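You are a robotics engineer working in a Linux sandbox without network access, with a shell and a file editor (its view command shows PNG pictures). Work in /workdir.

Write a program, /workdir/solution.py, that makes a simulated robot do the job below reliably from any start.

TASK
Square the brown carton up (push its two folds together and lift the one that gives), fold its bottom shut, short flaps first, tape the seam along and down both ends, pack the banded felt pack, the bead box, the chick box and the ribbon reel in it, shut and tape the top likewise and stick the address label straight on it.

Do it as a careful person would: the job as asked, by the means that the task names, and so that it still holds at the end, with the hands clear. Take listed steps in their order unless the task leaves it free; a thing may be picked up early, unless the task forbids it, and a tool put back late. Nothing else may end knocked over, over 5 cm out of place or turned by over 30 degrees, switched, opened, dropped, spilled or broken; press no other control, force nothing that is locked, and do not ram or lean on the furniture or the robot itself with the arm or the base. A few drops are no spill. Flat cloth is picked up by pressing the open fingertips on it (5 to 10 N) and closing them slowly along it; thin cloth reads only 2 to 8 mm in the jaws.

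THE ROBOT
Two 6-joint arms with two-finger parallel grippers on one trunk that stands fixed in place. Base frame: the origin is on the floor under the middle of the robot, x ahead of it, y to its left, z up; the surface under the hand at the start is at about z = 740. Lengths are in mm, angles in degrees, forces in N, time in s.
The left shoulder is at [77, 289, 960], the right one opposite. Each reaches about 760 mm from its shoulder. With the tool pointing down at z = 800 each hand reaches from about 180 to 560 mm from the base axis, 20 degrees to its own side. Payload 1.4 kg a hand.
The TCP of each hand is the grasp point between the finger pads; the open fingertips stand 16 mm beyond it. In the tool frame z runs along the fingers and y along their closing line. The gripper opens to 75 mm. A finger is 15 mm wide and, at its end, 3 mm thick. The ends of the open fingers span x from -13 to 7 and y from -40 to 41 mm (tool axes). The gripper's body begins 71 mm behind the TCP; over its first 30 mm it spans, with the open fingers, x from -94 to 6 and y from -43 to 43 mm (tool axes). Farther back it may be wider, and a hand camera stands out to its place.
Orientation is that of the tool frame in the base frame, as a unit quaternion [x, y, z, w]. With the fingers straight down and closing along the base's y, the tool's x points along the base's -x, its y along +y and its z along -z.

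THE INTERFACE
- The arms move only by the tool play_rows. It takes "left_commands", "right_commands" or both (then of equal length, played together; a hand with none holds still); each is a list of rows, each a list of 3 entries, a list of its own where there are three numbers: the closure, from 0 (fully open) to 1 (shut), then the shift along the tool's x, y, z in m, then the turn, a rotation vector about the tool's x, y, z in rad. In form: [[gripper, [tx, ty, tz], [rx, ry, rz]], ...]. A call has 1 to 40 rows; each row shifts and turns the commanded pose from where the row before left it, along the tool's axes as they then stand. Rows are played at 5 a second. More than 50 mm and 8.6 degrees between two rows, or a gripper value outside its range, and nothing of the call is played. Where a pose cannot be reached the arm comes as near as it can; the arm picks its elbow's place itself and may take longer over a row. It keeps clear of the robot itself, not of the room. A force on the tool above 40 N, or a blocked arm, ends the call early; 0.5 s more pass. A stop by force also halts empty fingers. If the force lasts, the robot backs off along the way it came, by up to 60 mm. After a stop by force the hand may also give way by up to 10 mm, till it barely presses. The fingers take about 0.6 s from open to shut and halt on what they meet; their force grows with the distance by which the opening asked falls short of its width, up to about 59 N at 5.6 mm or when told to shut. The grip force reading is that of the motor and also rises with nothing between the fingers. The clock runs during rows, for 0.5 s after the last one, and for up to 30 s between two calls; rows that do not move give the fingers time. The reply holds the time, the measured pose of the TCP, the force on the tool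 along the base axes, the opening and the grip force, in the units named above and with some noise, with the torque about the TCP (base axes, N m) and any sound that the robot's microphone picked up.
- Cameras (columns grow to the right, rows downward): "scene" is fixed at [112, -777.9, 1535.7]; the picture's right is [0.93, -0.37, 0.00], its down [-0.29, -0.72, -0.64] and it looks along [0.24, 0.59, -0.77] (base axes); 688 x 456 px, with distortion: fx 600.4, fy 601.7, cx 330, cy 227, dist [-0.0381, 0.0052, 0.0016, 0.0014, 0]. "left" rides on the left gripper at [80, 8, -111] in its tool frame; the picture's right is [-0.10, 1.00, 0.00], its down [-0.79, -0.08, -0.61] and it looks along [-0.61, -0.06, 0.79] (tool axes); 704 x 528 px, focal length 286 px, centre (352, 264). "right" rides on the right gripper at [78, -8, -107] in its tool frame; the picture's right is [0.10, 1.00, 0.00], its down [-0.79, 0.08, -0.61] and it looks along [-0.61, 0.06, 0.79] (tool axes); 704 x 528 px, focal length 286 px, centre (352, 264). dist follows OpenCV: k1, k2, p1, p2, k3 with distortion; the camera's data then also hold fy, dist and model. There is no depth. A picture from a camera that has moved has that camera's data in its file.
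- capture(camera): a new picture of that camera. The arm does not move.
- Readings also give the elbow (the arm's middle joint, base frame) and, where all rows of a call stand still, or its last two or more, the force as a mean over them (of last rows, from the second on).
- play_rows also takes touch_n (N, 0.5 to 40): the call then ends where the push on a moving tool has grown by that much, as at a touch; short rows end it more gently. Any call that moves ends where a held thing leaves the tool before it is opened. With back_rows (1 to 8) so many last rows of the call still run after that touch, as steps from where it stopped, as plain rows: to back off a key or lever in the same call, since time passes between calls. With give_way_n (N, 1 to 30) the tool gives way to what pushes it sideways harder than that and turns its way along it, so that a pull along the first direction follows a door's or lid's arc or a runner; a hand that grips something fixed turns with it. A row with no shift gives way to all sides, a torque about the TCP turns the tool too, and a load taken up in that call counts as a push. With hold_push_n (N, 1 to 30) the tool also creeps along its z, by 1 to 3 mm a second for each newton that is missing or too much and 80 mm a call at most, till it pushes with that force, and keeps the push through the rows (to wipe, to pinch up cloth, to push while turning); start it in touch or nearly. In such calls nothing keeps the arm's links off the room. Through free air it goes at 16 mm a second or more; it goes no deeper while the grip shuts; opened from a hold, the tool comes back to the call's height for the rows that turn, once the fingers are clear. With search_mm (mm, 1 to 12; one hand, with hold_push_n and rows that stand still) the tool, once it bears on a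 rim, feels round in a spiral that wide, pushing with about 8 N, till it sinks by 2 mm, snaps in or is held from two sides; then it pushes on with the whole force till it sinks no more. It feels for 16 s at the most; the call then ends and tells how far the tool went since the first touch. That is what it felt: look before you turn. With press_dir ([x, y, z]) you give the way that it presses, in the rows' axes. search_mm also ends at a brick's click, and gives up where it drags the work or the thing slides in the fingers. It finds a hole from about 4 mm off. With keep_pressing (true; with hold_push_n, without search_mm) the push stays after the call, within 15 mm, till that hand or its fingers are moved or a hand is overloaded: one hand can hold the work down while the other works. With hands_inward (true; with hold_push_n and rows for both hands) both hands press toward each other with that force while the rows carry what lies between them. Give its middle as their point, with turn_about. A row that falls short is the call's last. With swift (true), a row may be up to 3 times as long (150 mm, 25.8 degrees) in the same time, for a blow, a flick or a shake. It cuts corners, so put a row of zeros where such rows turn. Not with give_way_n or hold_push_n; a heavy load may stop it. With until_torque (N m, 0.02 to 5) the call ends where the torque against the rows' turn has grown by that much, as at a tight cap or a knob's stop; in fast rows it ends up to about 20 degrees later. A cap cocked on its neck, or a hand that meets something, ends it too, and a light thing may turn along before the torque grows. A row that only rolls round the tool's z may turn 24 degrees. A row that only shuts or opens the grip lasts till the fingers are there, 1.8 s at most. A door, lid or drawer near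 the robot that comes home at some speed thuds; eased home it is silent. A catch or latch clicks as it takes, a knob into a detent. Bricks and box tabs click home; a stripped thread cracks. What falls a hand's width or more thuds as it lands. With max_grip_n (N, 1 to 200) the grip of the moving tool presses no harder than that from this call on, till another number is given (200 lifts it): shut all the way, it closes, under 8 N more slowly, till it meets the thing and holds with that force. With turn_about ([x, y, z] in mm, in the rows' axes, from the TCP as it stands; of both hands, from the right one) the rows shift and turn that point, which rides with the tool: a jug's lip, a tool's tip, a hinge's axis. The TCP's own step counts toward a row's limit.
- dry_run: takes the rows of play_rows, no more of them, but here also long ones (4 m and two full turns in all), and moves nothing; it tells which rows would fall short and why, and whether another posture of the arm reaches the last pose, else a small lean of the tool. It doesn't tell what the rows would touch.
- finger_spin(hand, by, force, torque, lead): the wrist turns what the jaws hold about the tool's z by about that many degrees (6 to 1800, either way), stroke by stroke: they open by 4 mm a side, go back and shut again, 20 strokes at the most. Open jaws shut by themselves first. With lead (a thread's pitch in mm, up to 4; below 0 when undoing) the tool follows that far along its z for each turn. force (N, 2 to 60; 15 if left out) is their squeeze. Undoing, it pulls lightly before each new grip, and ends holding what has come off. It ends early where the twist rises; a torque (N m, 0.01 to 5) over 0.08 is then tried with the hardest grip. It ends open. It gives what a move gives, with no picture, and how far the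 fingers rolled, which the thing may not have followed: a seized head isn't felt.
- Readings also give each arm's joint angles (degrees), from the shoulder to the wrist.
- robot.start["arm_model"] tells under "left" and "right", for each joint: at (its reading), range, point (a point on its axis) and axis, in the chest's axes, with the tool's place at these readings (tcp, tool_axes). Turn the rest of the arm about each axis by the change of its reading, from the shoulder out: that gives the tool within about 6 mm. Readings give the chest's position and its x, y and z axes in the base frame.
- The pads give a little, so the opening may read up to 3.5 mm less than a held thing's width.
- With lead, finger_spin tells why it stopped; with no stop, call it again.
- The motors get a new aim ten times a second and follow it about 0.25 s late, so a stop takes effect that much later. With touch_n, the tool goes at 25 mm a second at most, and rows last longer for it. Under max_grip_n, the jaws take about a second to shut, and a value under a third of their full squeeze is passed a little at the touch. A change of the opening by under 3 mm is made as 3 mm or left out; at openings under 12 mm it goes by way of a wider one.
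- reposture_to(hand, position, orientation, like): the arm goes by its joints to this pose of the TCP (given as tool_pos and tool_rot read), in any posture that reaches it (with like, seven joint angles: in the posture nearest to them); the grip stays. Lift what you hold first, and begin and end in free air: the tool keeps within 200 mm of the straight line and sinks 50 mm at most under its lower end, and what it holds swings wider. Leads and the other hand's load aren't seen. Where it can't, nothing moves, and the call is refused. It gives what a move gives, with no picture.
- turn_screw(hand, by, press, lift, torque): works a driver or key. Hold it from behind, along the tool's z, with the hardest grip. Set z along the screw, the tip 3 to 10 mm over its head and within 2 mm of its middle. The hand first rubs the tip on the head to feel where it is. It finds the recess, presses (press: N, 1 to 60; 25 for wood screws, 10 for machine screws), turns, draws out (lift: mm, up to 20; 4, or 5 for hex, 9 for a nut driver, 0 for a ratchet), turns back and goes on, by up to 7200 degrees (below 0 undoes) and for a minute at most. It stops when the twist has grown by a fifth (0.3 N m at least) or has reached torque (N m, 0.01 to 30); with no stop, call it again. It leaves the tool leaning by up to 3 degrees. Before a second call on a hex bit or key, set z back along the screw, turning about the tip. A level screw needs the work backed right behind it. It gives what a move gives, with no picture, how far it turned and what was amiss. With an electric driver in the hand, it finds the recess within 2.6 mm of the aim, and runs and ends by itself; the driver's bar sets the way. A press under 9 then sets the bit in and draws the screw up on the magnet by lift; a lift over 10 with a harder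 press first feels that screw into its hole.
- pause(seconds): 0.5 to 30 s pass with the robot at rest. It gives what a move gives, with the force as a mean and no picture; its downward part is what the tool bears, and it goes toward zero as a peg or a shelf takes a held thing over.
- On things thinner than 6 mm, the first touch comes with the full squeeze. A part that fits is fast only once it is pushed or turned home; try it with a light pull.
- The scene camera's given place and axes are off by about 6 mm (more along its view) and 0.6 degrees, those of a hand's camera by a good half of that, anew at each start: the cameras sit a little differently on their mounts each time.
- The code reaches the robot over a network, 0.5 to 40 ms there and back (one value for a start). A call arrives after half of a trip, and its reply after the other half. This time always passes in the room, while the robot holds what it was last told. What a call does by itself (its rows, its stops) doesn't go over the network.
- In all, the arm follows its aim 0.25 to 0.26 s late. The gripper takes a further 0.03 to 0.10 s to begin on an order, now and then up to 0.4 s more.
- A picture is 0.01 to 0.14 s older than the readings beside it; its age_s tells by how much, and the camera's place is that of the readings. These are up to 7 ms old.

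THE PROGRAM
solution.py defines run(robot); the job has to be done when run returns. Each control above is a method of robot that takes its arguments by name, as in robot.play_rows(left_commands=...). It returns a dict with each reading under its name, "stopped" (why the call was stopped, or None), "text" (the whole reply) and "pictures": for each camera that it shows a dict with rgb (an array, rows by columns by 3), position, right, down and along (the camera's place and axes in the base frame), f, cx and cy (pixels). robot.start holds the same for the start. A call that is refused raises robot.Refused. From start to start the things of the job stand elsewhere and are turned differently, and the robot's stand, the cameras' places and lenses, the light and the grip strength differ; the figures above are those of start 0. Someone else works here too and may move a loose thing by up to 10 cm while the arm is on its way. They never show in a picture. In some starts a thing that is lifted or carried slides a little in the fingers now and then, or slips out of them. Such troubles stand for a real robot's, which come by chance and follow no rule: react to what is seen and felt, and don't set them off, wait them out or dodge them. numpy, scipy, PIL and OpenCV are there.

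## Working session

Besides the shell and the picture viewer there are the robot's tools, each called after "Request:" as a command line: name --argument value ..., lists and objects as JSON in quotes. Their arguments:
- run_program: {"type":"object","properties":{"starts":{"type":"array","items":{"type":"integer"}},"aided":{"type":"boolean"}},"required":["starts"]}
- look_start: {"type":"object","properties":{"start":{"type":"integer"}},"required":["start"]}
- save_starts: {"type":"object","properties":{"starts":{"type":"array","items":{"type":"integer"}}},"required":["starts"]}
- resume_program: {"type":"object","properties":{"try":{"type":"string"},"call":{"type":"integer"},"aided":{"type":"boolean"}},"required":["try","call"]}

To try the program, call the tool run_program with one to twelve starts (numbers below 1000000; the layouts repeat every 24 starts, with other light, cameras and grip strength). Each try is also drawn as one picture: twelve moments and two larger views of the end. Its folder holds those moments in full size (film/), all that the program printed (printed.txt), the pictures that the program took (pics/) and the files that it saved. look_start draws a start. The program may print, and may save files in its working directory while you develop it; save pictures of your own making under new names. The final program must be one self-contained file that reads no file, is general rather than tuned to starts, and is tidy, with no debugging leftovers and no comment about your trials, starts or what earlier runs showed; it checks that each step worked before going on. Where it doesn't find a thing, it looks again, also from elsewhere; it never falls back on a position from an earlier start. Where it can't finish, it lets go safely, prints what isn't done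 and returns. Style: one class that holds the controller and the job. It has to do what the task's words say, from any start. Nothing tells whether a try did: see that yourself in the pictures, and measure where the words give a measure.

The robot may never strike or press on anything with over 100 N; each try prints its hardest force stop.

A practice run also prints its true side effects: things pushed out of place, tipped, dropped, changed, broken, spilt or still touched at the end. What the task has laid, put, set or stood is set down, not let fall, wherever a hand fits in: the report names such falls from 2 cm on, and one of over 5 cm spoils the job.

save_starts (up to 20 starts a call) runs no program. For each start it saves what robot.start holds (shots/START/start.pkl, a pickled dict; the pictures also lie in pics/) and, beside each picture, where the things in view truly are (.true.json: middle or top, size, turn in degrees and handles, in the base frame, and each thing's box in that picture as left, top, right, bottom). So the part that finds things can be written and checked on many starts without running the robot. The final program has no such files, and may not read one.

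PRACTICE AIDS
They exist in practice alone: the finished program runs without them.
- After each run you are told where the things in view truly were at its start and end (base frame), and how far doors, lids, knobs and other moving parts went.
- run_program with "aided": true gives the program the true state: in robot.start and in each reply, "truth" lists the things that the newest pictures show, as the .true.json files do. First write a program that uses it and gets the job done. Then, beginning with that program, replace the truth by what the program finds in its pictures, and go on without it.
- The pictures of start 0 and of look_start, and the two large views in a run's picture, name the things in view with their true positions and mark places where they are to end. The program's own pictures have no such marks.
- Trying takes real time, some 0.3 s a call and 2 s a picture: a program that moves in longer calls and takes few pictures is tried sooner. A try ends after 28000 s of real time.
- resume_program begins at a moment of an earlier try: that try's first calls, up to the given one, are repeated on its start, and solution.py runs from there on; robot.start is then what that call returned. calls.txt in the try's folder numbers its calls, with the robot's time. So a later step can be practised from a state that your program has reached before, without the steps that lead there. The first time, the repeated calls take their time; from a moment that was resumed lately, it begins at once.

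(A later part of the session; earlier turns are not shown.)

```bash
cd /workdir; cat src/60_fold.py src/70_tape.py; cat dev.py; cat fk.sh
```

```text
    # ------------------------------------------------------------------ folding the flaps

    def fold_short(self, box, skew):
        """Both hands hook the short flaps and draw them in against each other, so that the carton stays put.

        A skew carton is pushed near its sharp corners, which squares it as the flaps go in.
        """
        steps = ((-12, 0, 45), (-12, 0, 0), (0, 1, 0), (12, 2, 0), (28, 4, 0), (45, 4.5, 0), (62, 4.5, 0),
                 (80, 4.5, 0), (94, 4.5, 0), (70, 1, 0), (42, 0, 0), (38, 0, 30))
        blocks = self.surroundings("carton") + open_carton(box, {"far": -3, "near": -3})
        ways = self.plan_both("fold the short flaps", {hand: dict(
            knots=[hook_knot(box, hand, deg, 58, force, blocks, 30, 1.5 * skew, rise) for deg, force, rise in steps],
            point=TIP, opening=30, touching=True) for hand in SIDE})
        self.arrive(ways, self.surroundings("carton") + open_carton(box, dict.fromkeys(FLAPS, 0)))
        self.track(ways, range(1, 9), gain=0.5, most=9)
        self.call("pause", seconds=2)
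        self.follow(ways, range(9, len(steps)), mm=15)

    def crease_short(self, box):
        """Each hand pinches a short flap far down toward its wall, so that it stays level when it springs back."""
        wide, narrow = 54, 26
        steps = ((16, -52, 0), (16, -25, 0.5), (16, 0, 3), (16, 14, 4.5), (16, 26, 4.5), (narrow / 2 - CARD / 2, 40, 4.5))
        blocks = self.surroundings("carton") + open_carton(box, {"far": 0, "near": 0})[2:]
        ways = self.plan_both("crease the short flaps", {hand: dict(
            knots=[pinch_knot(box, hand, *step, blocks) for step in steps], point=TIP, opening=wide)
            for hand in SIDE})
        self.arrive(ways, self.surroundings("carton") + open_carton(box, {"far": 0, "near": 0, "left": 50, "right": 50}))
        trim = self.track(ways, range(1, 5))
        trim = self.track(ways, [5, 5], trim, opening=narrow)
        self.call("pause", seconds=22)
        self.track(ways, [4], trim, opening=wide)
        self.follow(ways, [2, 1, 0], mm=15)

    def fold_long(self, box):
        """Both hands push the long flaps down together and hold them till they have taken a set."""
        steps = ((-22, 58, 0), (-6, 58, 0), (5, 58, 2), (13, 59, 4), (21, 60, 5), (30, 61, 5), (40, 61, 5),
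                 (50, 60, 5), (62, 57, 5), (75, 54, 5.5), (88, 50, 6), (62, 57, 0), (35, 61, 0), (10, 70, 0))

        def knot(name, deg, radius, force):
            folds = {"left": 90, "right": 90, "far": max(deg, 0), "near": max(deg, 0)}
            return fold_knot(box, name, deg, radius, force, self.surroundings("carton") + open_carton(box, folds))

        ways = self.plan_both("fold the long flaps", {hand: dict(
            knots=[knot(name, *step) for step in steps], point=TIP, opening=0, touching=True)
            for hand, name in (("left", "far"), ("right", "near"))})
        self.arrive(ways, self.surroundings("carton") + open_carton(box, {"left": 90, "right": 90, "far": 0, "near": 0}))
        self.track(ways, range(1, 11))
        self.call("pause", seconds=15)
        self.follow(ways, range(11, len(steps)), mm=15)

    # ------------------------------------------------------------------ the tape gun

    def gun_grip(self, gun, grip, heights):
        """Joint angles of the right arm for a grip on the lying gun, at these heights above it."""
        (origin, axes), (point, tool) = gun, grip
        return self.solve("right", origin + apply(axes, point) + times(heights, Z), axes @ tool)

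    def grasp_gun(self, gun, grip):
        way = self.gun_grip(gun, grip, [70, 0])
        self.blocks.update(gun_blocks(gun))
        self.arrive({"right": dict(q=way, opening=48)})
        self.settle("right", way[1])
        if not 17 < self.jaws("right", 0) < 27:
            self.release_gun(gun, grip)
            raise Trouble("the fingers missed the tape gun's handle")
        self.forget("gun")

    def release_gun(self, gun, grip):
        self.holding["right"], self.load["right"] = False, np.zeros((0, 4))
        self.jaws("right", 48)
        self.play({"right": self.gun_grip(gun, grip, [30, 70]) + self.sag["right"]}, mm=20)
        self.blocks.update(gun_blocks(gun))

    def swing_gun(self, gun, deg):
        """Turn the lying gun about its roll and tell where it lies then."""
        self.grasp_gun(gun, TURNING_GRIP)
        way = self.gun_grip(swung(gun, np.linspace(0, deg, 6)), TURNING_GRIP, [4, 6, 6, 6, 6, 0])
        self.play({"right": way + self.sag["right"]}, mm=12, deg=4)
        self.release_gun(swung(gun, deg), TURNING_GRIP)
        return swung(gun, deg)

    def gun_swing(self, gun):
        """The turn that lets the hand take the gun with its camera toward the nose, as taping needs."""
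        turns = np.arange(-20, 91, 5)
        room = [min(margin(self.gun_grip(swung(gun, deg), TAPING_GRIP, [90, 0])).min(),
                    margin(self.gun_grip(swung(gun, deg), TURNING_GRIP, [70, 0])).min()) for deg in turns]
        return turns[np.argmax(np.minimum(room, 18) - np.abs(turns) / 50)]

    def take_gun(self, gun):
        self.grasp_gun(gun, TAPING_GRIP)
        position, tool = self.pose("right")
        point, axes = TAPING_GRIP
        held = tool.T @ gun[1]
        held = frame(held[:, 2] - Y * held[1, 2], held[:, 0] - Y * held[1, 0])
        self.gun_in_hand = -held @ (gun[1].T @ (position - gun[0]) * vec(1, 0, 1) + point * Y), held
        self.holding["right"] = True
        self.load["right"] = np.column_stack([self.gun_in_hand[0] + GUN_BALLS[:, :3] @ held.T, GUN_BALLS[:, 3]])
        if not self.play({"right": self.gun_grip(gun, TAPING_GRIP, [40, 90]) + self.sag["right"]}, mm=12):
            raise Trouble("the tape gun slipped")

    def gun_aim(self, origin, axes, force=0 * Z, weight=GUN_WEIGHT):
        """The aim at which the held gun's roller stands at a place and pushes with a force."""
        point, held = self.gun_in_hand
        q = self.solve("right", origin, axes @ held.T, point)
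        return self.loaded("right", q, force, point) + self.loaded("right", q, weight * Z, point + held @ GUN_MASS) - q

    def lay_gun(self, gun):
        origin, axes = gun
        self.travel({"right": self.gun_aim(origin + 60 * Z, axes)})
        self.play({"right": [self.gun_aim(origin + 8 * Z, axes), self.gun_aim(origin, axes, weight=0)]}, mm=8)
        self.release_gun(gun, TAPING_GRIP)

    # ------------------------------------------------------------------ taping

    def roll(self, lane, along, height, tilt, into=None, push=0.0, feel=True, mm=6.0):
        """One step of the roller in the plane of the seam: it pushes into a face and keeps its place otherwise.

        The lane holds the carton's pose, the force found so far and how far off its faces were felt.
        """
        centre, axes = lane["box"]
        point = self.gun_in_hand[0]
        place, force = vec(along, 0, height) + lane["shift"], lane["force"]
        if into is not None:
            force = force + into * (push - force @ into)
        if not self.play({"right": [self.gun_aim(centre + axes @ place, axes @ rolling(tilt), axes @ force)]}, mm=mm):
            raise Trouble("the tape gun was stopped")
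        lane["heard"] += str(self.reading["heard"]).replace(",", " ").split()
        miss = place - axes.T @ (self.pose("right", point=point)[0] - centre)
        motion = self.jacobian("right", self.angles("right"), point) @ axes
        lane["force"] = force + 0.8 * np.linalg.solve(1000 * motion.T @ (motion / STIFFNESS[:, None]), miss)
        if into is not None and feel:
            lane["shift"] = np.clip(lane["shift"] - into * (miss @ into), -12, 12)

    def roller_angles(self, lane, along, height, tilt):
        centre, axes = lane["box"]
        return self.gun_aim(centre + axes @ vec(along, 0, height), axes @ rolling(tilt), weight=0)

    def hold_flaps(self, box, beside):
        """The left hand's open fingertips shut both long flaps and hold the carton down."""
        blocks = self.surroundings("carton") + [whole_carton(box, (FLAP, 0))]
        knots = [hold_knot(box, *step, blocks) for step in ((75, 0), (45, 0), (25, 6), (10, 11), (0, 16))]
        way = self.plan("left", knots, TIP, 60, beside, rigid=True, touching=True)
        if way is None:
            raise Trouble("the left hand finds no way to hold the flaps")
        self.arrive({"left": way})
        self.track({"left": way}, range(1, len(knots)), gain=0.5, most=20)
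        self.blocks["carton"] = whole_carton(box, (FLAP, 2))

    def hold_top(self, box, beside):
        """The left hand's shut fingertips hold the carton down on its tape, out of the gun's way."""
        centre, axes = box
        blocks = self.surroundings("carton") + [whole_carton(box, (FLAP, 0))]
        tools = ATTITUDES[ATTITUDES[:, 2, 2] < -cos(45)]
        ways = []
        for along, across in ((0, 10), (25, 10), (0, 35), (25, 35)):
            spot = centre + axes @ vec(along, across, HALF_HEIGHT + CARD / 2)
            knots = [press_knot(spot + height * Z, Z, force, blocks, tools) for height, force in ((40, 0), (3, 0), (0, 15))]
            ways.append(self.plan("left", knots, TIP, 0, dict(q=beside, opening=22), rigid=True, touching=True))
        if not any(ways):
            raise Trouble("the left hand finds no way to hold the carton")
        way = min(filter(None, ways), key=lambda way: way["cost"])
        self.arrive({"left": way})
        self.follow({"left": way}, [1, 2])

    def lift_off(self, hand, shift):
        position, axes = self.pose(hand)
        self.play({hand: self.solve(hand, position + np.array([10 * Z, shift]), axes) + self.sag[hand]}, mm=15)

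    def tape(self, box):
        """With the gun in hand, tape up the right end wall, along the seam and down the left end wall, and cut."""
        centre, axes = box
        lane = dict(box=(centre, axes * vec(-1, -1, 1)), force=0 * Z, shift=0 * Z, heard=[])
        wall, top = OUTSIDE[0] + ROLLER, HALF_HEIGHT + CARD / 2 + ROLLER
        self.hold_flaps(box, self.roller_angles(lane, -98, top, -5))
        self.travel({"right": self.gun_aim(centre + lane["box"][1] @ vec(-152, 0, -5), lane["box"][1] @ rolling(-3))})
        for along in (-145, -134):
            self.roll(lane, along, -5, -3)
        for height, push in ((-5, 3), (-5, 4.5), (-5, 6), (12, 5.5), (30, 5), (43, 4.5), (48, 2)):
            self.roll(lane, -wall, height, -3, X, push)
        if "rip" not in lane["heard"]:
            raise Trouble("the tape didn't take on the end wall")
        for along, height in ((-wall - 2, 58), (-122, top + 1)):
            self.roll(lane, along, height, -3, X, 1, feel=False)
        for along, push in ((-106, 4), (-95, 8), (-80, 9)):
            self.roll(lane, along, top, -3, -Z, push)
        self.lift_off("left", 60 * Z - 50 * axes[:, 0])
        self.park("left")
        for along, tilt in ((-55, -12), (-25, -22), (5, -32), (35, -42), (65, -50), (90, -52)):
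            self.roll(lane, along, top, tilt, -Z, 8, mm=8)
        self.hold_top(box, [self.roller_angles(lane, *step) for step in ((90, top, -52), (wall, -3, -52), (wall, -3, -25))])
        for along, push in ((104, 7), (109, 4), (120, 1)):
            self.roll(lane, along, top, -52, -Z, push, feel=False)
        lane["force"][2] = 0
        self.roll(lane, wall + 1, 50, -52, -X, 0, feel=False)
        for height, push in ((44, 2), (41, 5), (27, 5.5), (12, 5.5), (-1, 5.5)):
            self.roll(lane, wall, height, -52, -X, push)
        for height, tilt in ((-1, -44), (-2, -37), (-3, -31), (-3, -25), (0, -18), (2, -12)):
            if "snap" not in lane["heard"]:
                self.roll(lane, wall, height, tilt, -X, 3.5, feel=False)
        if "snap" not in lane["heard"]:
            raise Trouble("the tape wasn't cut")
        self.roll(lane, wall + 5, 0, -40, -X, 0, feel=False)
        self.roll(lane, wall + 40, 40, -40, mm=12)
        self.lift_off("left", 50 * Z)
        self.park("left")
"dev layer: truth, logging, resume"
import sys,os,glob,pickle,builtins,time,traceback
exec(compile(''.join(open(f).read() for f in sorted(glob.glob('/workdir/src/*.py'))),'/workdir/core.py','exec'))
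open('/workdir/core.py','w').write(''.join(open(f).read() for f in sorted(glob.glob('/workdir/src/*.py'))))
A=vec
INRUN='/runs/' in os.getcwd(); _log=open('log.txt','w') if INRUN else sys.stdout
def print(*a,**k): builtins.print(*a,**k,file=_log,flush=True)
def f0(v): return '['+' '.join('%.0f'%x for x in np.ravel(v))+']'
def f1(v): return '['+' '.join('%.1f'%x for x in np.ravel(v))+']'
def f2(v): return '['+' '.join('%.2f'%x for x in np.ravel(v))+']'
CAL0={'left':(A(-0.52,0.84,-0.10,0.68,0.69,1.11),A(-2.13,-2.05,5.12),A(-0.30,-0.34,6.84,0.12,-0.18,-0.04)),'right':(A(0.65,0.14,0.44,-0.97,2.31,0.85),A(3.71,2.62,-2.31),A(11.12,1.28,-12.51,-0.02,-0.42,-0.07))}
CAL1={'left':(A(-1.39,0.88,0,-1.26,-0.17,-0.90),A(-13.17,-8.39,0.87),A(-3.61,-3.27,-2.15,-0.24,0.17,0.02)),'right':(A(-0.08,-0.75,0.52,-5.53,0.48,0.76),A(-21.67,1.47,-0.17),A(-4.33,0.26,6.04,-0.08,-0.05,0.06))}
def load_state(run,call):
    return pickle.load(open(glob.glob('/workdir/runs/%03d_*/state/%d.pk'%(run,call))[0],'rb'))
class Any(float):
    __lt__=__gt__=__le__=__ge__=lambda a,b:True
class Mock:
    "kinematic stand-in for the robot"
    class Refused(Exception): pass
    def __init__(s,start): s.start=start; s.r=dict(start); s.P=None
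    def play_rows(s,**kw):
        r={k:v for k,v in s.r.items() if 'reach' not in k}; r['stopped']=None; r['heard']='rip snap'
        for h in SIDE:
            for i,(g,t,w) in enumerate(kw.get(h+'_commands',[])):
                assert np.linalg.norm(t)<=.05 and np.linalg.norm(w)<=.1501,(t,w)
                p,R=s.P[h]; p=p+R@A(*t)*1000; R=R@Rotation.from_rotvec(w).as_matrix(); q=inverse(h,p,R)
                if (q<LOWEST-A(0,0,17,0,0,0)).any() or (q>HIGHEST).any(): r[h+' hand out of reach']=(i,f0(p),f0(q)); break
                s.P[h]=(p,R); r[h+'_joint angles']=list(np.insert(q,2,0)); r[h+'_grip_width']=75*(1-g); r[h+'_tool_pos']=p; r[h+'_tool_rot']=Rotation.from_matrix(R).as_quat()
        r['t']+=.5+.2*max(len(kw.get(h+'_commands',[])) for h in SIDE); s.r=r; return r
    def pause(s,seconds): return s.r
    def capture(s,camera): return dict(s.r,pictures={camera:pickle.load(open('/workdir/shots/1/start.pkl','rb'))['pictures'][camera]})
class Dev(Packer):
    def __init__(s,robot,cal=None,at=None):
        "at=(run,call): resume"
        if robot is None:
            if isinstance(at,tuple): st=load_state(*at); robot=Mock(st['reading'])
            else:
                import json; r=pickle.load(open('/workdir/shots/%d/start.pkl'%(at or 1),'rb')); r['truth']=[t for j in glob.glob('/workdir/shots/%d/pics/*.true.json'%(at or 1)) for t in json.load(open(j))['things']]; robot=Mock(r)
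        super().__init__(robot); s.T={}; s.calls=0; s.mem={}; s.verbose=True
        if isinstance(at,tuple):
            try: s.__dict__.update(load_state(*at))
            except IndexError:
                print('no state'); s.calls=at[1]
                for h in SIDE: s.opening[h]=s.reading[h+'_grip_width']
            s.reading=robot.start
        for h,c in (cal or {}).items(): s.joint_error[h],s.base_error[h],s.mount_error[h]=c
        if isinstance(robot,Mock): robot.P={h:forward(h,s.aim[h])[:2] for h in SIDE}
        s.note(); s.dirty=False
    def note(s):
        t=s.reading.get('truth') or []; s.T.update({x['name']:x for x in t}); s.fresh={x['name'] for x in t}
    def save(s):
        if INRUN and s.dirty:
            os.makedirs('state',exist_ok=True); d={k:v for k,v in s.__dict__.items() if k not in('robot','verbose','watch') and not callable(v)}; d['reading']={k:v for k,v in s.reading.items() if k!='pictures'}
            if 'after' in d: d['aim']={**d['aim'],**d.pop('after')}
            pickle.dump(d,open('state/%d.pk'%s.calls,'wb')); s.dirty=False
    def call(s,name,**kw):
        r=super().call(name,**kw); s.calls+=1; s.note(); s.dirty=True
        extra={k:v for k,v in r.items() if not k.startswith(('left_','right_','chest','left joints','right joints','stopped')) and k not in('t','taken','text','truth','pictures','arm_model') and v!='rip snap'}
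        if extra.get('heard')=='rip': extra.pop('heard')
        if r.get('stopped') or extra: print('  !!',s.calls,(r.get('stopped') or '')[:200],extra)
        if name!='play_rows': s.save()
        return r
    def play(s,*a,**k):
        ok=super().play(*a,**k); s.save(); return ok
    def jaws(s,*a,**k):
        w=super().jaws(*a,**k); s.save(); return Any(w) if isinstance(s.robot,Mock) else w
    watch=False
    def follow(s,W,knots,*a,**k):
        knots=list(knots)
        for ks in([[n] for n in knots] if s.watch==2 else [knots]):
            super().follow(W,ks,*a,**k)
            if s.watch: print('k%d'%ks[-1],*[f0(s.pose(h,None,TIP)[0]-s.pose(h,W[h]['q'][ks[-1]],TIP)[0])+f0(s.push(h,TIP)) for h in W],end=' '); s.show()
    def say(s,*a): print('%3d %5.1f'%(s.calls,s.reading['t']),*a)
    def snap(s,cam,name=None):
        pic=s.call('capture',camera=cam)['pictures'][cam]; s.save()
        if name and INRUN: cv2.imwrite(name+'.png',pic['rgb'][...,::-1]); pickle.dump(dict(pic=pic,q={h:s.angles(h) for h in SIDE},truth=s.reading.get('truth')),open(name+'.pkl','wb'))
        return pic
    def flaps(s):
        return ' '.join('%s:%.0f'%(''.join(w[0] for w in n.split()[2:]),t['now']) for n,t in sorted(s.T.items()) if n in s.fresh and 'now' in t and abs(t['now'])>0.6 and 'back wall' not in n and 'left wall' not in n)
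    def true_box(s):
        T=s.T; th=[T[k]['now'] for k in('brown carton left wall','brown carton right wall') if k in s.fresh]; th=th[0] if th else 90
        ct,st=cos(th),sin(th); M=[];W=[]
        wall={'front':A(-75*ct,75*st+1.75,0),'back':A(75*ct,-75*st-1.75,0),'left':A(-110-1.75*st,-1.75*ct,0),'right':A(110+1.75*st,1.75*ct,0)}
        for k,p in wall.items():
            nm='brown carton' if k=='front' else 'brown carton %s wall'%k
            if nm in s.fresh: M.append(p); W.append(T[nm]['centre'])
            for end,sg in(('top',1),('bottom',-1)):
                nm='brown carton %s %s flap'%(k,end)
                if nm in s.fresh: M.append(p+Z*sg*(48 if k in('front','back') else 44.9)); W.append(T[nm]['pivot'])
        if len(M)<3: return np.zeros(3),np.eye(3)
        M,W=np.array(M),np.array(W,float); R=Rotation.align_vectors(W-W.mean(0),M-M.mean(0))[0].as_matrix()
        return W.mean(0)-R@M.mean(0),R
    def true_skew(s):
        c,B=s.true_box(); U=upright(c,B)[1]; th=[s.T[k]['now'] for k in('brown carton left wall','brown carton right wall') if k in s.fresh]; th=th[0] if th else 90
        d=U.T@B@A(-cos(th),sin(th),0); return arctan(d[0]*np.sign(d[1]),abs(d[1]))
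    def show(s,name=None,cam='scene'):
        if name is not None: s.snap(cam,name)
        c,B=s.true_box(); s.say('BOX',f0(c),'az%.0f'%(arctan(B[1,0],B[0,0])%180),'' if abs(B[2,2])>.9995 else 'x'+f2(B[:,0])+'z'+f2(B[:,2]),s.flaps()); return c,B
    def true_gun(s):
        t=s.T['red tape gun']; G=turn(Z,t['yaw']); return A(*t['centre'])+G@A(141.5,-49.5,0),G
    def roll(s,lane,along,height,tilt,*a,**k):
        super().roll(lane,along,height,tilt,*a,**k)
        if s.watch:
            c,B=upright(*s.true_box()); B=B*A(-1,-1,1); p,R=s.pose('right',None,s.gun_in_hand[0]); G=R@s.gun_in_hand[1]; Gb=B.T@G
            slip=f0(G.T@(A(*s.T['red tape gun']['centre'])-p)-A(-141.5,49.5,0)) if 'red tape gun' in s.fresh else '?'
            s.say('%4d %3d %3d'%(along,height,tilt),'at',f0(B.T@(p-c)),'tau%.0f'%arctan(Gb[0,0],-Gb[2,0]),'F',f1(lane['force']),'sh',f0(lane['shift']),'slip',slip,'box',f0(B.T@(c-lane['box'][0])),'%.0f'%(arctan(B[1,0],B[0,0])),s.flaps(),'gap%.0f'%s.arms_gap('left',s.angles('left'),s.angles('right')))
    def true_things(s):
        for n,t in s.T.items():
            if 'size' in t and 'centre' in t and 'carton' not in n and 'label' not in n and 'gun' not in n: s.blocks[n]=(A(*t['centre']),turn(Z,t['yaw']),A(*t['size'])/2)
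        if 'address label' in s.T:
            t=s.T['address label']; R=turn(Z,t['yaw']); s.blocks['feeder']=(A(*t['centre'][:2],778)+R@A(0,15,0),R,A(60,72,40))
def guarded(f):
    def run(robot):
        try: f(robot)
        except Exception: print(traceback.format_exc()[-900:])
    return run
#!/bin/bash
cd /tmp && python3 -c "
import runpy; runpy.run_path('/workdir/solution.py')['run'](None)" 2>&1 | tail -n ${1:-25}
```

```bash
cd /workdir; cat x3.py; time ./fk.sh 40; cat exp.py | head -120; cat runs/023_start1/solution.py 2>/dev/null | head -60; ls runs/023_start1
```

```text
from dev import *
def rep(g,W):
    for h,w in W.items():
        R=g.pose(h,w['q'])[1]; print('  ',h,'cost %.1f'%w['cost'],'margin %.0f'%margin(w['aims']).min(),'z',f2(R[0,:,2]),f2(R[-1,:,2]),'x',f2(R[0,:,0]),f2(R[-1,:,0]),'steps',f0(angle_between(R[1:],R[:-1])))
def errs(g,W,k): return ' '.join(f0(g.pose(h,None,TIP)[0]-g.pose(h,W[h]['q'][k],TIP)[0])+f1(g.push(h,TIP)) for h in W)
def stand(x,y,az,z=864): return A(x,y,z),frame(Z,-heading(az))
def carry(g,start,goal,roll,ends,fine=True):
    t=time.time(); W=g.plan_carry(start,goal,roll,ends); rep(g,W); print('plan %.1f s'%(time.time()-t))
    g.arrive(W,g.surroundings()+[whole_carton(start,ends)]); n=len(W['left']['q'])
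    for ks in ([[1,2]]+[[k] for k in range(3,n-2)]+[[n-2,n-1]] if fine else [list(range(1,n))]):
        g.follow(W,ks,mm=10,deg=3.5); c,B=g.true_box(); print(*[f0(B.T@(g.pose(h,None,TIP)[0]-c)) for h in SIDE],errs(g,W,ks[-1]),end=''); g.show()
def why(g,hand,knots,point,opening,beside=None,touching=False,rigid=False):
    "which knots have no pose, and the best margins"
    able=True
    for i,k in enumerate(knots):
        q=g.solve(hand,k['place'],k['axes'],point).reshape(-1,6); room=np.minimum(margin(q),margin(g.loaded(hand,q,k.get('force',0*Z),point))); room=np.where(np.isfinite(k.get('dislike',0)+room),room,-99)
        ok=room>1.5; gap=np.full(len(q),-99.); ag=gap.copy()
        if ok.any():
            gap[ok]=g.clearance(hand,q[ok],k['blocks'],opening,touching)
            if beside is not None: ag[ok]=g.arms_gap(hand,q[ok],beside['q'][i] if isinstance(beside,dict) else beside,opening)
        fin=(gap>0)&((ag>ARMS_APART) if beside is not None else True); able=able&fin if rigid else fin
        print('   knot',i,'reach',ok.sum(),'free',(gap>0).sum(),'apart',fin.sum(),'rigid',able.sum(),'margin %.0f gap %.0f arms %.0f'%(room.max(),gap.max(),ag[gap>0].max() if (gap>0).any() else -99),f0(q[room.argmax()]))
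def explain(g):
    "make plan print why it fails"
    old=g.plan
    def plan(hand,knots,point,opening,beside=None,rigid=False,touching=False):
        w=old(hand,knots,point,opening,beside,rigid,touching)
        if w is None: print(' no way',hand); why(g,hand,knots,point,opening,beside,touching,rigid)
        return w
    g.plan=plan
def fold(g,box,names,steps,others,mock=False,fine=True,watch=30,w=30,along={},back=True):
    "steps: (deg, r, force, rise)"
    K={h:[hook_knot(box,names[h],d,r,f,g.surroundings()+open_carton(box,others),w,along.get(h,0),up) for d,r,f,up in steps] for h in names}
    t=time.time(); W=g.plan_both('fold',{h:dict(knots=K[h],point=TIP,opening=w,touching=True) for h in SIDE}) if len(names)==2 else {h:g.plan_one(h,'fold',K[h],TIP,w,touching=True) for h in names}
    W={h:W[h] for h in SIDE if h in W}; rep(g,W); print('plan %.1f s'%(time.time()-t))
    g.arrive(W,g.surroundings()+open_carton(box,{**{n:0 for n in FLAPS},**others})); n=len(steps)
    for ks in ([[k] for k in range(1,n)] if fine else [list(range(1,n))]):
        g.follow(W,ks); k=ks[-1]; print(steps[k][0],errs(g,W,k),end=''); c,B=g.show()
        if not mock and (np.linalg.norm(c-box[0])>watch or abs(B[:,0]@box[1][:,1])>.25): return False
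    return True
SHORT={'left':'left','right':'right'}; LONG={'left':'far','right':'near'}
def press(g,box,names,steps,others,mock=False,watch=30,w=0):
    "steps: (deg, r, force)"
    K={h:[fold_knot(box,names[h],d,r,f,g.surroundings()+open_carton(box,{**others,**{n:max(d,0) for n in names.values()}})) for d,r,f in steps] for h in names}
    t=time.time(); W=g.plan_both('fold',{h:dict(knots=K[h],point=TIP,opening=w,touching=True) for h in SIDE})
    W={h:W[h] for h in SIDE if h in W}; rep(g,W); print('plan %.1f s'%(time.time()-t))
    g.arrive(W,g.surroundings()+open_carton(box,{**{n:0 for n in FLAPS},**others})); n=len(steps)
    for k in g.track(W,range(1,n)):
        print(steps[k][0],errs(g,W,k),end=''); c,B=g.show()
        if not mock and (np.linalg.norm(c-box[0])>watch or abs(B[:,0]@box[1][:,1])>.25): return None
    return W
def look(g,hand,target,dist=260,name=None,dirs=None,blocks=None):
    cam=A(80,0,-111); view=apply(ATTITUDES,unit(A(-.12,0,1)))
    w=g.plan_one(hand,'look',[dict(place=target-dist*view,axes=ATTITUDES,blocks=blocks or g.surroundings(),dislike=0 if dirs is None else 30*(1-view@unit(dirs)))],cam,g.opening[hand])
    g.travel({hand:w['q'][0]},blocks=blocks); return g.snap(hand,name)
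 no way left
   knot 0 reach 106 free 83 apart 83 rigid 83 margin 49 gap 32 arms 315 [77 20 123 -21 129 -53]
   knot 1 reach 113 free 0 apart 0 rigid 0 margin 56 gap -17 arms -99 [70 29 119 -32 118 -59]
   knot 2 reach 113 free 0 apart 0 rigid 0 margin 57 gap -5 arms -99 [70 25 118 -27 118 -59]
   knot 3 reach 108 free 61 apart 61 rigid 0 margin 59 gap 44 arms 254 [70 16 110 -10 118 -59]
   knot 4 reach 58 free 45 apart 45 rigid 0 margin 69 gap 44 arms 253 [62 10 105 6 109 -48]
   knot 5 reach 46 free 33 apart 33 rigid 0 margin 72 gap 43 arms 247 [53 15 103 -9 88 -40]
   knot 6 reach 39 free 26 apart 26 rigid 0 margin 72 gap 43 arms 247 [48 12 103 -4 88 -27]
   knot 7 reach 36 free 23 apart 23 rigid 0 margin 72 gap 43 arms 265 [43 10 103 6 90 -14]
   knot 8 reach 39 free 26 apart 26 rigid 0 margin 71 gap 43 arms 297 [39 18 104 -7 88 -0]
   knot 9 reach 41 free 27 apart 27 rigid 0 margin 72 gap 40 arms 299 [39 18 103 -1 88 -0]
   knot 10 reach 40 free 40 apart 40 rigid 0 margin 72 gap 74 arms 323 [39 14 103 4 88 -0]
Traceback (most recent call last):
  File "/workdir/dev.py", line 114, in run
    try: f(robot)
         ~^^^^^^^
  File "/workdir/solution.py", line 7, in run
    g.stand_up(start,standing(*WORK,127),(FLAP,FLAP))
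    ~~~~~~~~~~^^^^^^^^^^^^^^^^^^^^^^^^^^^^^^^^^^^^^^^
  File "/workdir/core.py", line 685, in stand_up
    raise Trouble("the left hand finds no way to stand the carton up")
dev.Trouble: the left hand finds no way to stand the carton up

from lib import *
def square(g,back=(90,),FMAX=18,tilt=24,snap=False):
    t=g.truth['brown carton']; c=A(*t['centre']); c[2]=740; e=rot(Z,t['yaw'])@X; n=np.cross(Z,e)
    k0=np.tan(np.radians(tilt)); sn=np.sin(np.radians(tilt))
    RL=frame(-Z+e*k0,-n); RR=frame(-Z-e*k0,-n)
    L=c-110*e; Rr=c+260*e
    wl,wr=4.0/sn-6,9.2/sn-6
    sl=np.sign(RL[:,1]@e); sr=-np.sign(RR[:,1]@e)
    PL=A(-3,sl*(wl/2+3),16); PR=A(-3,sr*(wr/2+3),16)   # foremost edges
    jgo(g,left=[at(L-12*e+Z*60,RL,PL,g=1-wl/75),at(L-12*e+Z*25,RL,PL)],right=[at(Rr+12*e+Z*60,RR,PR,g=1-wr/75),at(Rr+12*e+Z*25,RR,PR)],tag='above')
    g.move(left=at(L-12*e-Z*9,RL,PL),right=at(Rr+12*e-Z*2,RR,PR),mm=6,tag='table')
    z={'left':tip(g,'left',PL)[2]-740,'right':tip(g,'right',PR)[2]-740-8.7}; print(z)
    def pose(F,th,Fz=0):
        P=c+(110+150*np.cos(np.radians(th)))*e+Z*(150*np.sin(np.radians(th))+3.5); d=unit(P-L-3.5*Z)
        k=np.clip((th-20)/70,0,1.3)
        return (loaded('left',at(L+Z*z['left'],frame(-Z+e*(k0+.8*k)+.15*k*n,-n),PL),F*(d@e)*e-Z*3,PL),loaded('right',at(P+Z*z['right'],frame(-Z-e*k0+.45*k*n,-n),PR),-F*d+Fz*Z,PR))
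    def hold(seq,tag):
        w=[pose(*s) for s in seq]
        g.move(left=[a for a,b in w],right=[b for a,b in w],mm=8,deg=2.5,tag=tag)
        print('   tips',f1(tip(g,'left',PL)),f1(tip(g,'right',PR)),g.carton())
    hold([(0,2,-3),(3,2,-3),(6,2,-2)],'touch')
    if snap: g.snap('left','a0'); g.snap('right','a1')
    hold([(12,2),(FMAX,2,1),(FMAX,5,1),(FMAX,9,1)],'push')
    hold([(14,13,1),(9,20),(6,30),(4,45),(4,60)],'lift')
    g.mem.update(c=c,e=e,n=n)
    hold([(4,a) for a in(70,80,90,98,105)],'over')
    return c,e,n

from kin import *
def box_pose(g):
    "centre and axes (x long, y back->front wall, z bottom->top) from the truth"
    T=g.truth; th=[T[k]['now'] for k in('brown carton left wall','brown carton right wall') if k in T and k in g.fresh]; th=th[0] if th else 90
    ct,st=np.cos(np.radians(th)),np.sin(np.radians(th)); M=[];W=[]
    wall={'front':A(-75*ct,75*st+1.75,0),'back':A(75*ct,-75*st-1.75,0),'left':A(-110-1.75*st,-1.75*ct,0),'right':A(110+1.75*st,1.75*ct,0)}
    for k,p in wall.items():
        nm='brown carton' if k=='front' else 'brown carton %s wall'%k
        if nm in g.fresh: M.append(p); W.append(T[nm]['centre'])
        for end,s in(('top',1),('bottom',-1)):
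            nm='brown carton %s %s flap'%(k,end)
            if nm in g.fresh: M.append(p+Z*s*(48 if k in('front','back') else 44.9)); W.append(T[nm]['pivot'])
    M,W=np.array(M),np.array(W,float); r,res=Rot.align_vectors(W-W.mean(0),M-M.mean(0)); R=r.as_matrix()
    if res>4 or len(M)<4: print('   box_pose: n',len(M),'res %.1f'%res)
    return W.mean(0)-R@M.mean(0),R
def show(g,name=None,cam='scene'):
    g.snap(cam,name); c,B=box_pose(g); print('   BOX',f0(c),'x',f2(B[:,0]),'z',f2(B[:,2]),g.carton().split('|')[0].strip()); return c,B
def level(B):
    "nearest orientation that has one axis vertical"
    k=np.argmax(np.abs(B[2])); v=B[:,k]*np.sign(B[2,k]); return Rot.align_vectors([Z],[v])[0].as_matrix()@B
FINE=True
HALF=A(113.5,78.5,124)
def rest_height(B,half=HALF): return 740+np.abs(B[2])@half
def carry(g,c,B,hands,path,F=6,mm=10,deg=3,tag='carry',weight=.9,out=30):
    "hands: h->(contact point, inward normal (box frame), tool point, opening, [R per knot]); path: [(c,B)]"
    def way(h,k,f,back=0,fz=0,up=0):
        P,N,pt,w,Rs=hands[h]; ck,Bk=path[k]; return loaded(h,at(ck+Bk@(P-back*N)+up*Z,Rs[k],pt,g=1-w/75),f*Bk@N+fz*Z,pt)
    jgo(g,**{h:[way(h,0,0,out,up=90),way(h,0,0,out)] for h in hands},tag=tag+' near')
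    g.move(**{h:[way(h,0,0,4),way(h,0,1),way(h,0,F)] for h in hands},mm=6,deg=2,tag=tag+' squeeze')
    n=len(path)
    for ks in([[k] for k in range(0,n)] if FINE else (range(1,n//2+1),range(n//2+1,n))):
        g.move(**{h:[way(h,k,F,fz=weight/2*(k<n-1)) for k in ks] for h in hands},mm=mm,deg=deg,tag=tag)
        cb,Bb=box_pose(g); print('      tips in box',*[f0(Bb.T@(tip(g,h,hands[h][2])-cb)) for h in hands],g.carton().split('|')[0].strip(),end=''); print('      err',f0(cb-path[ks[-1]][0]),f0(np.degrees(Rot.from_matrix(Bb@path[ks[-1]][1].T).as_rotvec())))
    g.move(**{h:[way(h,n-1,F,fz=-.5),way(h,n-1,0,3),way(h,n-1,0,out)] for h in hands},mm=6,deg=2,tag=tag+' release')
def quarter(g,c,B,axis,sgn,P,c1,g0,g1,a0,camdir,w=60,tilt=40,pit=10,half0=HALF,half1=HALF,F=6,tag='q'):
    "axis: box-frame inward normal of the left hand's wall; P: point in the wall's plane"
    d=B@axis; t=np.linspace(0,1,11); path=[]
    for u in t:
        Bk=rot(d,sgn*90*u)@B; ck=c+(A(*c1[:2],0)-c*A(1,1,0))*u; ck[2]=rest_height(Bk)+(14*np.sin(np.pi*u)**.4 if 0<u<1 else 0)+(rest_height(Bk,half0)-rest_height(Bk))*(1-u)+(rest_height(Bk,half1)-rest_height(Bk))*u; path.append((ck,Bk))
    RL=[]
    for u,(ck,Bk) in zip(t,path):
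        x=rot(d,a0)@Bk@camdir; gam=np.radians(g0+(g1-g0)*u); RL.append(frame(d*np.cos(gam)+x*np.sin(gam),x))
    n=np.cross(Z,d); RR=frame(-Z-d*np.tan(np.radians(tilt))+n*np.tan(np.radians(pit)),-n); D=np.abs(axis)@HALF
    sr=-np.sign(RR[:,1]@d)
    carry(g,c,B,{'left':(P-axis*D,axis,A(-10,0,16),w,RL),'right':(P+axis*D,-axis,A(0,3*sr,16),0,[RR]*len(t))},path,F=F,tag=tag)
def flap_pt(c,out,D,hz,th,r,along=0):
    "point on the outer face of an upper flap; out: outward normal of its wall"
    t=np.radians(th); return c+out*D+Z*hz+r*(Z*np.cos(t)-out*np.sin(t))+2.5*(out*np.cos(t)+Z*np.sin(t))+along*np.cross(Z,out)
import sys; sys.path.insert(0,'/workdir')
from lib import *
from exp import *
def run(robot):
    g=Rig(robot,CAL1); c,e,n=[g.mem[k] for k in 'cen']
    RR=g.pose('right')[1]; PR=A(-3,0,16)
    def P(th,r=150): return c+(110+r*np.cos(np.radians(th)))*e+Z*(r*np.sin(np.radians(th))+5)
    jgo(g,left=[(g.cmd['left'][0]+A(0,60,60),g.cmd['left'][1]),(A(330,250,930),down(-30,20))],tag='clear')
    p0=g.cmd['right'][0]; d=p0-P(108)
    g.go('right',*[(P(a)+d-Z*3,RR) for a in np.arange(112,137,4)],mm=12,tag='push')
    show(g,'p'); robot.pause(seconds=2)
    g.go('right',*[(P(a,150+max(0,125-a)*1.2)+d,RR) for a in np.arange(130,89,-5)],mm=20,tag='back')
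    show(g)
    g.by('right',A(-50,-150,30)); show(g); robot.pause(seconds=10); show(g,'A')
A.pkl
A.png
calls.txt
film
film.png
log.txt
p.pkl
p.png
pics
printed.txt
raw.pk
solution.py
real	0m0.486s
user	0m0.602s
sys	0m0.044s
```

```bash
cd /workdir; sed -i 's/blocks=self.surroundings() + tube(box, hinge, ends)/blocks=self.surroundings("carton") + tube(box, hinge, ends)/; s/blocks, normal = self.surroundings() + \[whole_carton((c, a), ends)\]/blocks, normal = self.surroundings("carton") + [whole_carton((c, a), ends)]/' src/50_turn.py; time ./fk.sh 70 | grep -v tau
```

```text
  8  19.1 BOX [433 -180 746] az90 x[0.00 -1.00 -0.00]z[1.00 0.00 -0.00] rw:2
 19  33.7 BOX [433 -180 746] az90 x[0.00 -1.00 -0.00]z[1.00 0.00 -0.00] rw:2
 no way right
   knot 0 reach 0 free 0 apart 0 rigid 0 margin -1 gap -99 arms -99 [16 43 46 89 84 -34]
   knot 1 reach 3 free 3 apart 3 rigid 3 margin 7 gap 32 arms 59 [16 41 55 81 84 -34]
   knot 2 reach 3 free 3 apart 3 rigid 3 margin 13 gap 20 arms 59 [16 41 62 75 84 -34]
   knot 3 reach 3 free 3 apart 3 rigid 3 margin 16 gap 20 arms 59 [16 41 65 72 84 -34]
   knot 4 reach 4 free 4 apart 4 rigid 4 margin 19 gap 15 arms 59 [16 41 67 69 84 -34]
   knot 5 reach 5 free 3 apart 3 rigid 3 margin 21 gap 6 arms 69 [15 42 69 67 84 -35]
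 no way right
   knot 0 reach 0 free 0 apart 0 rigid 0 margin -1 gap -99 arms -99 [16 43 46 89 84 -34]
   knot 1 reach 3 free 3 apart 3 rigid 3 margin 7 gap 32 arms -99 [16 41 55 81 84 -34]
   knot 2 reach 3 free 3 apart 3 rigid 3 margin 13 gap 20 arms -99 [16 41 62 75 84 -34]
   knot 3 reach 3 free 3 apart 3 rigid 3 margin 16 gap 20 arms -99 [16 41 65 72 84 -34]
   knot 4 reach 4 free 4 apart 4 rigid 4 margin 19 gap 15 arms -99 [16 41 67 69 84 -34]
   knot 5 reach 5 free 3 apart 3 rigid 3 margin 21 gap 6 arms -99 [15 42 69 67 84 -35]
Traceback (most recent call last):
  File "/workdir/dev.py", line 114, in run
    try: f(robot)
         ~^^^^^^^
  File "/workdir/solution.py", line 9, in run
    g.fold_short(box('s1'),g.true_skew() if robot else 13); g.crease_short(box()); g.fold_long(box()); b=box('s4')
                                                            ~~~~~~~~~~~~~~^^^^^^^
  File "/workdir/core.py", line 730, in crease_short
    ways = self.plan_both("crease the short flaps", {hand: dict(
  File "/workdir/core.py", line 471, in plan_both
    raise Trouble(f"the hands find no way to {what}")
dev.Trouble: the hands find no way to crease the short flaps

real	0m2.437s
user	0m2.617s
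sys	0m0.503s
```

```bash
cd /workdir; cat > /tmp/l1.py <<'E'
import json,glob,pickle,numpy as np
for s in range(24):
    T={t['name']:t for j in sorted(glob.glob('shots/%d/pics/*.true.json'%s)) for t in json.load(open(j))['things']}
    r=pickle.load(open('shots/%d/start.pkl'%s,'rb')); sc=r['pictures']['scene']
    c=T.get('brown carton'); 
    def p(k):
        t=[v for n,v in T.items() if k in n and 'spare' not in n]
        return '(%4.0f %4.0f %4.0f)'%(*t[0]['centre'][:2],t[0]['yaw']) if t else ' '*16
    print('%2d'%s,p('brown carton') if c is None else '(%4.0f %4.0f %4.0f)'%(*c['centre'][:2],c['yaw']),*[p(k) for k in('felt','bead','chick','reel','address')],'cam',np.round(sc['position']).astype(int))
E
python3 /tmp/l1.py
```

```text
 0 ( 300 -190  -86) ( 349  176 -172) ( 233   40   -6) ( 382   21  -13) ( 187  201  100) ( 488  105  -90) cam [ 112 -778 1536]
 1 ( 433 -105  -90) ( 288  242   80) ( 372  131  160) ( 629   25  136) ( 415  279  103) ( 588  155  -90) cam [ 317 -656 1579]
 2 ( 355 -129  -76) ( 403  106   -8) ( 389  236  -91) ( 563  -53  -10) ( 288  113   78) ( 555  149 -106) cam [ 171 -758 1499]Traceback (most recent call last):
  File "/tmp/l1.py", line 9, in <module>
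    print('%2d'%s,p('brown carton') if c is None else '(%4.0f %4.0f %4.0f)'%(*c['centre'][:2],c['yaw']),*[p(k) for k in('felt','bead','chick','reel','address')],'cam',np.round(sc['position']).astype(int))
                  ~^^^^^^^^^^^^^^^^
  File "/tmp/l1.py", line 8, in p
    return '(%4.0f %4.0f %4.0f)'%(*t[0]['centre'][:2],t[0]['yaw']) if t else ' '*16
                                   ~~~~^^^^^^^^^^
KeyError: 'centre'
```

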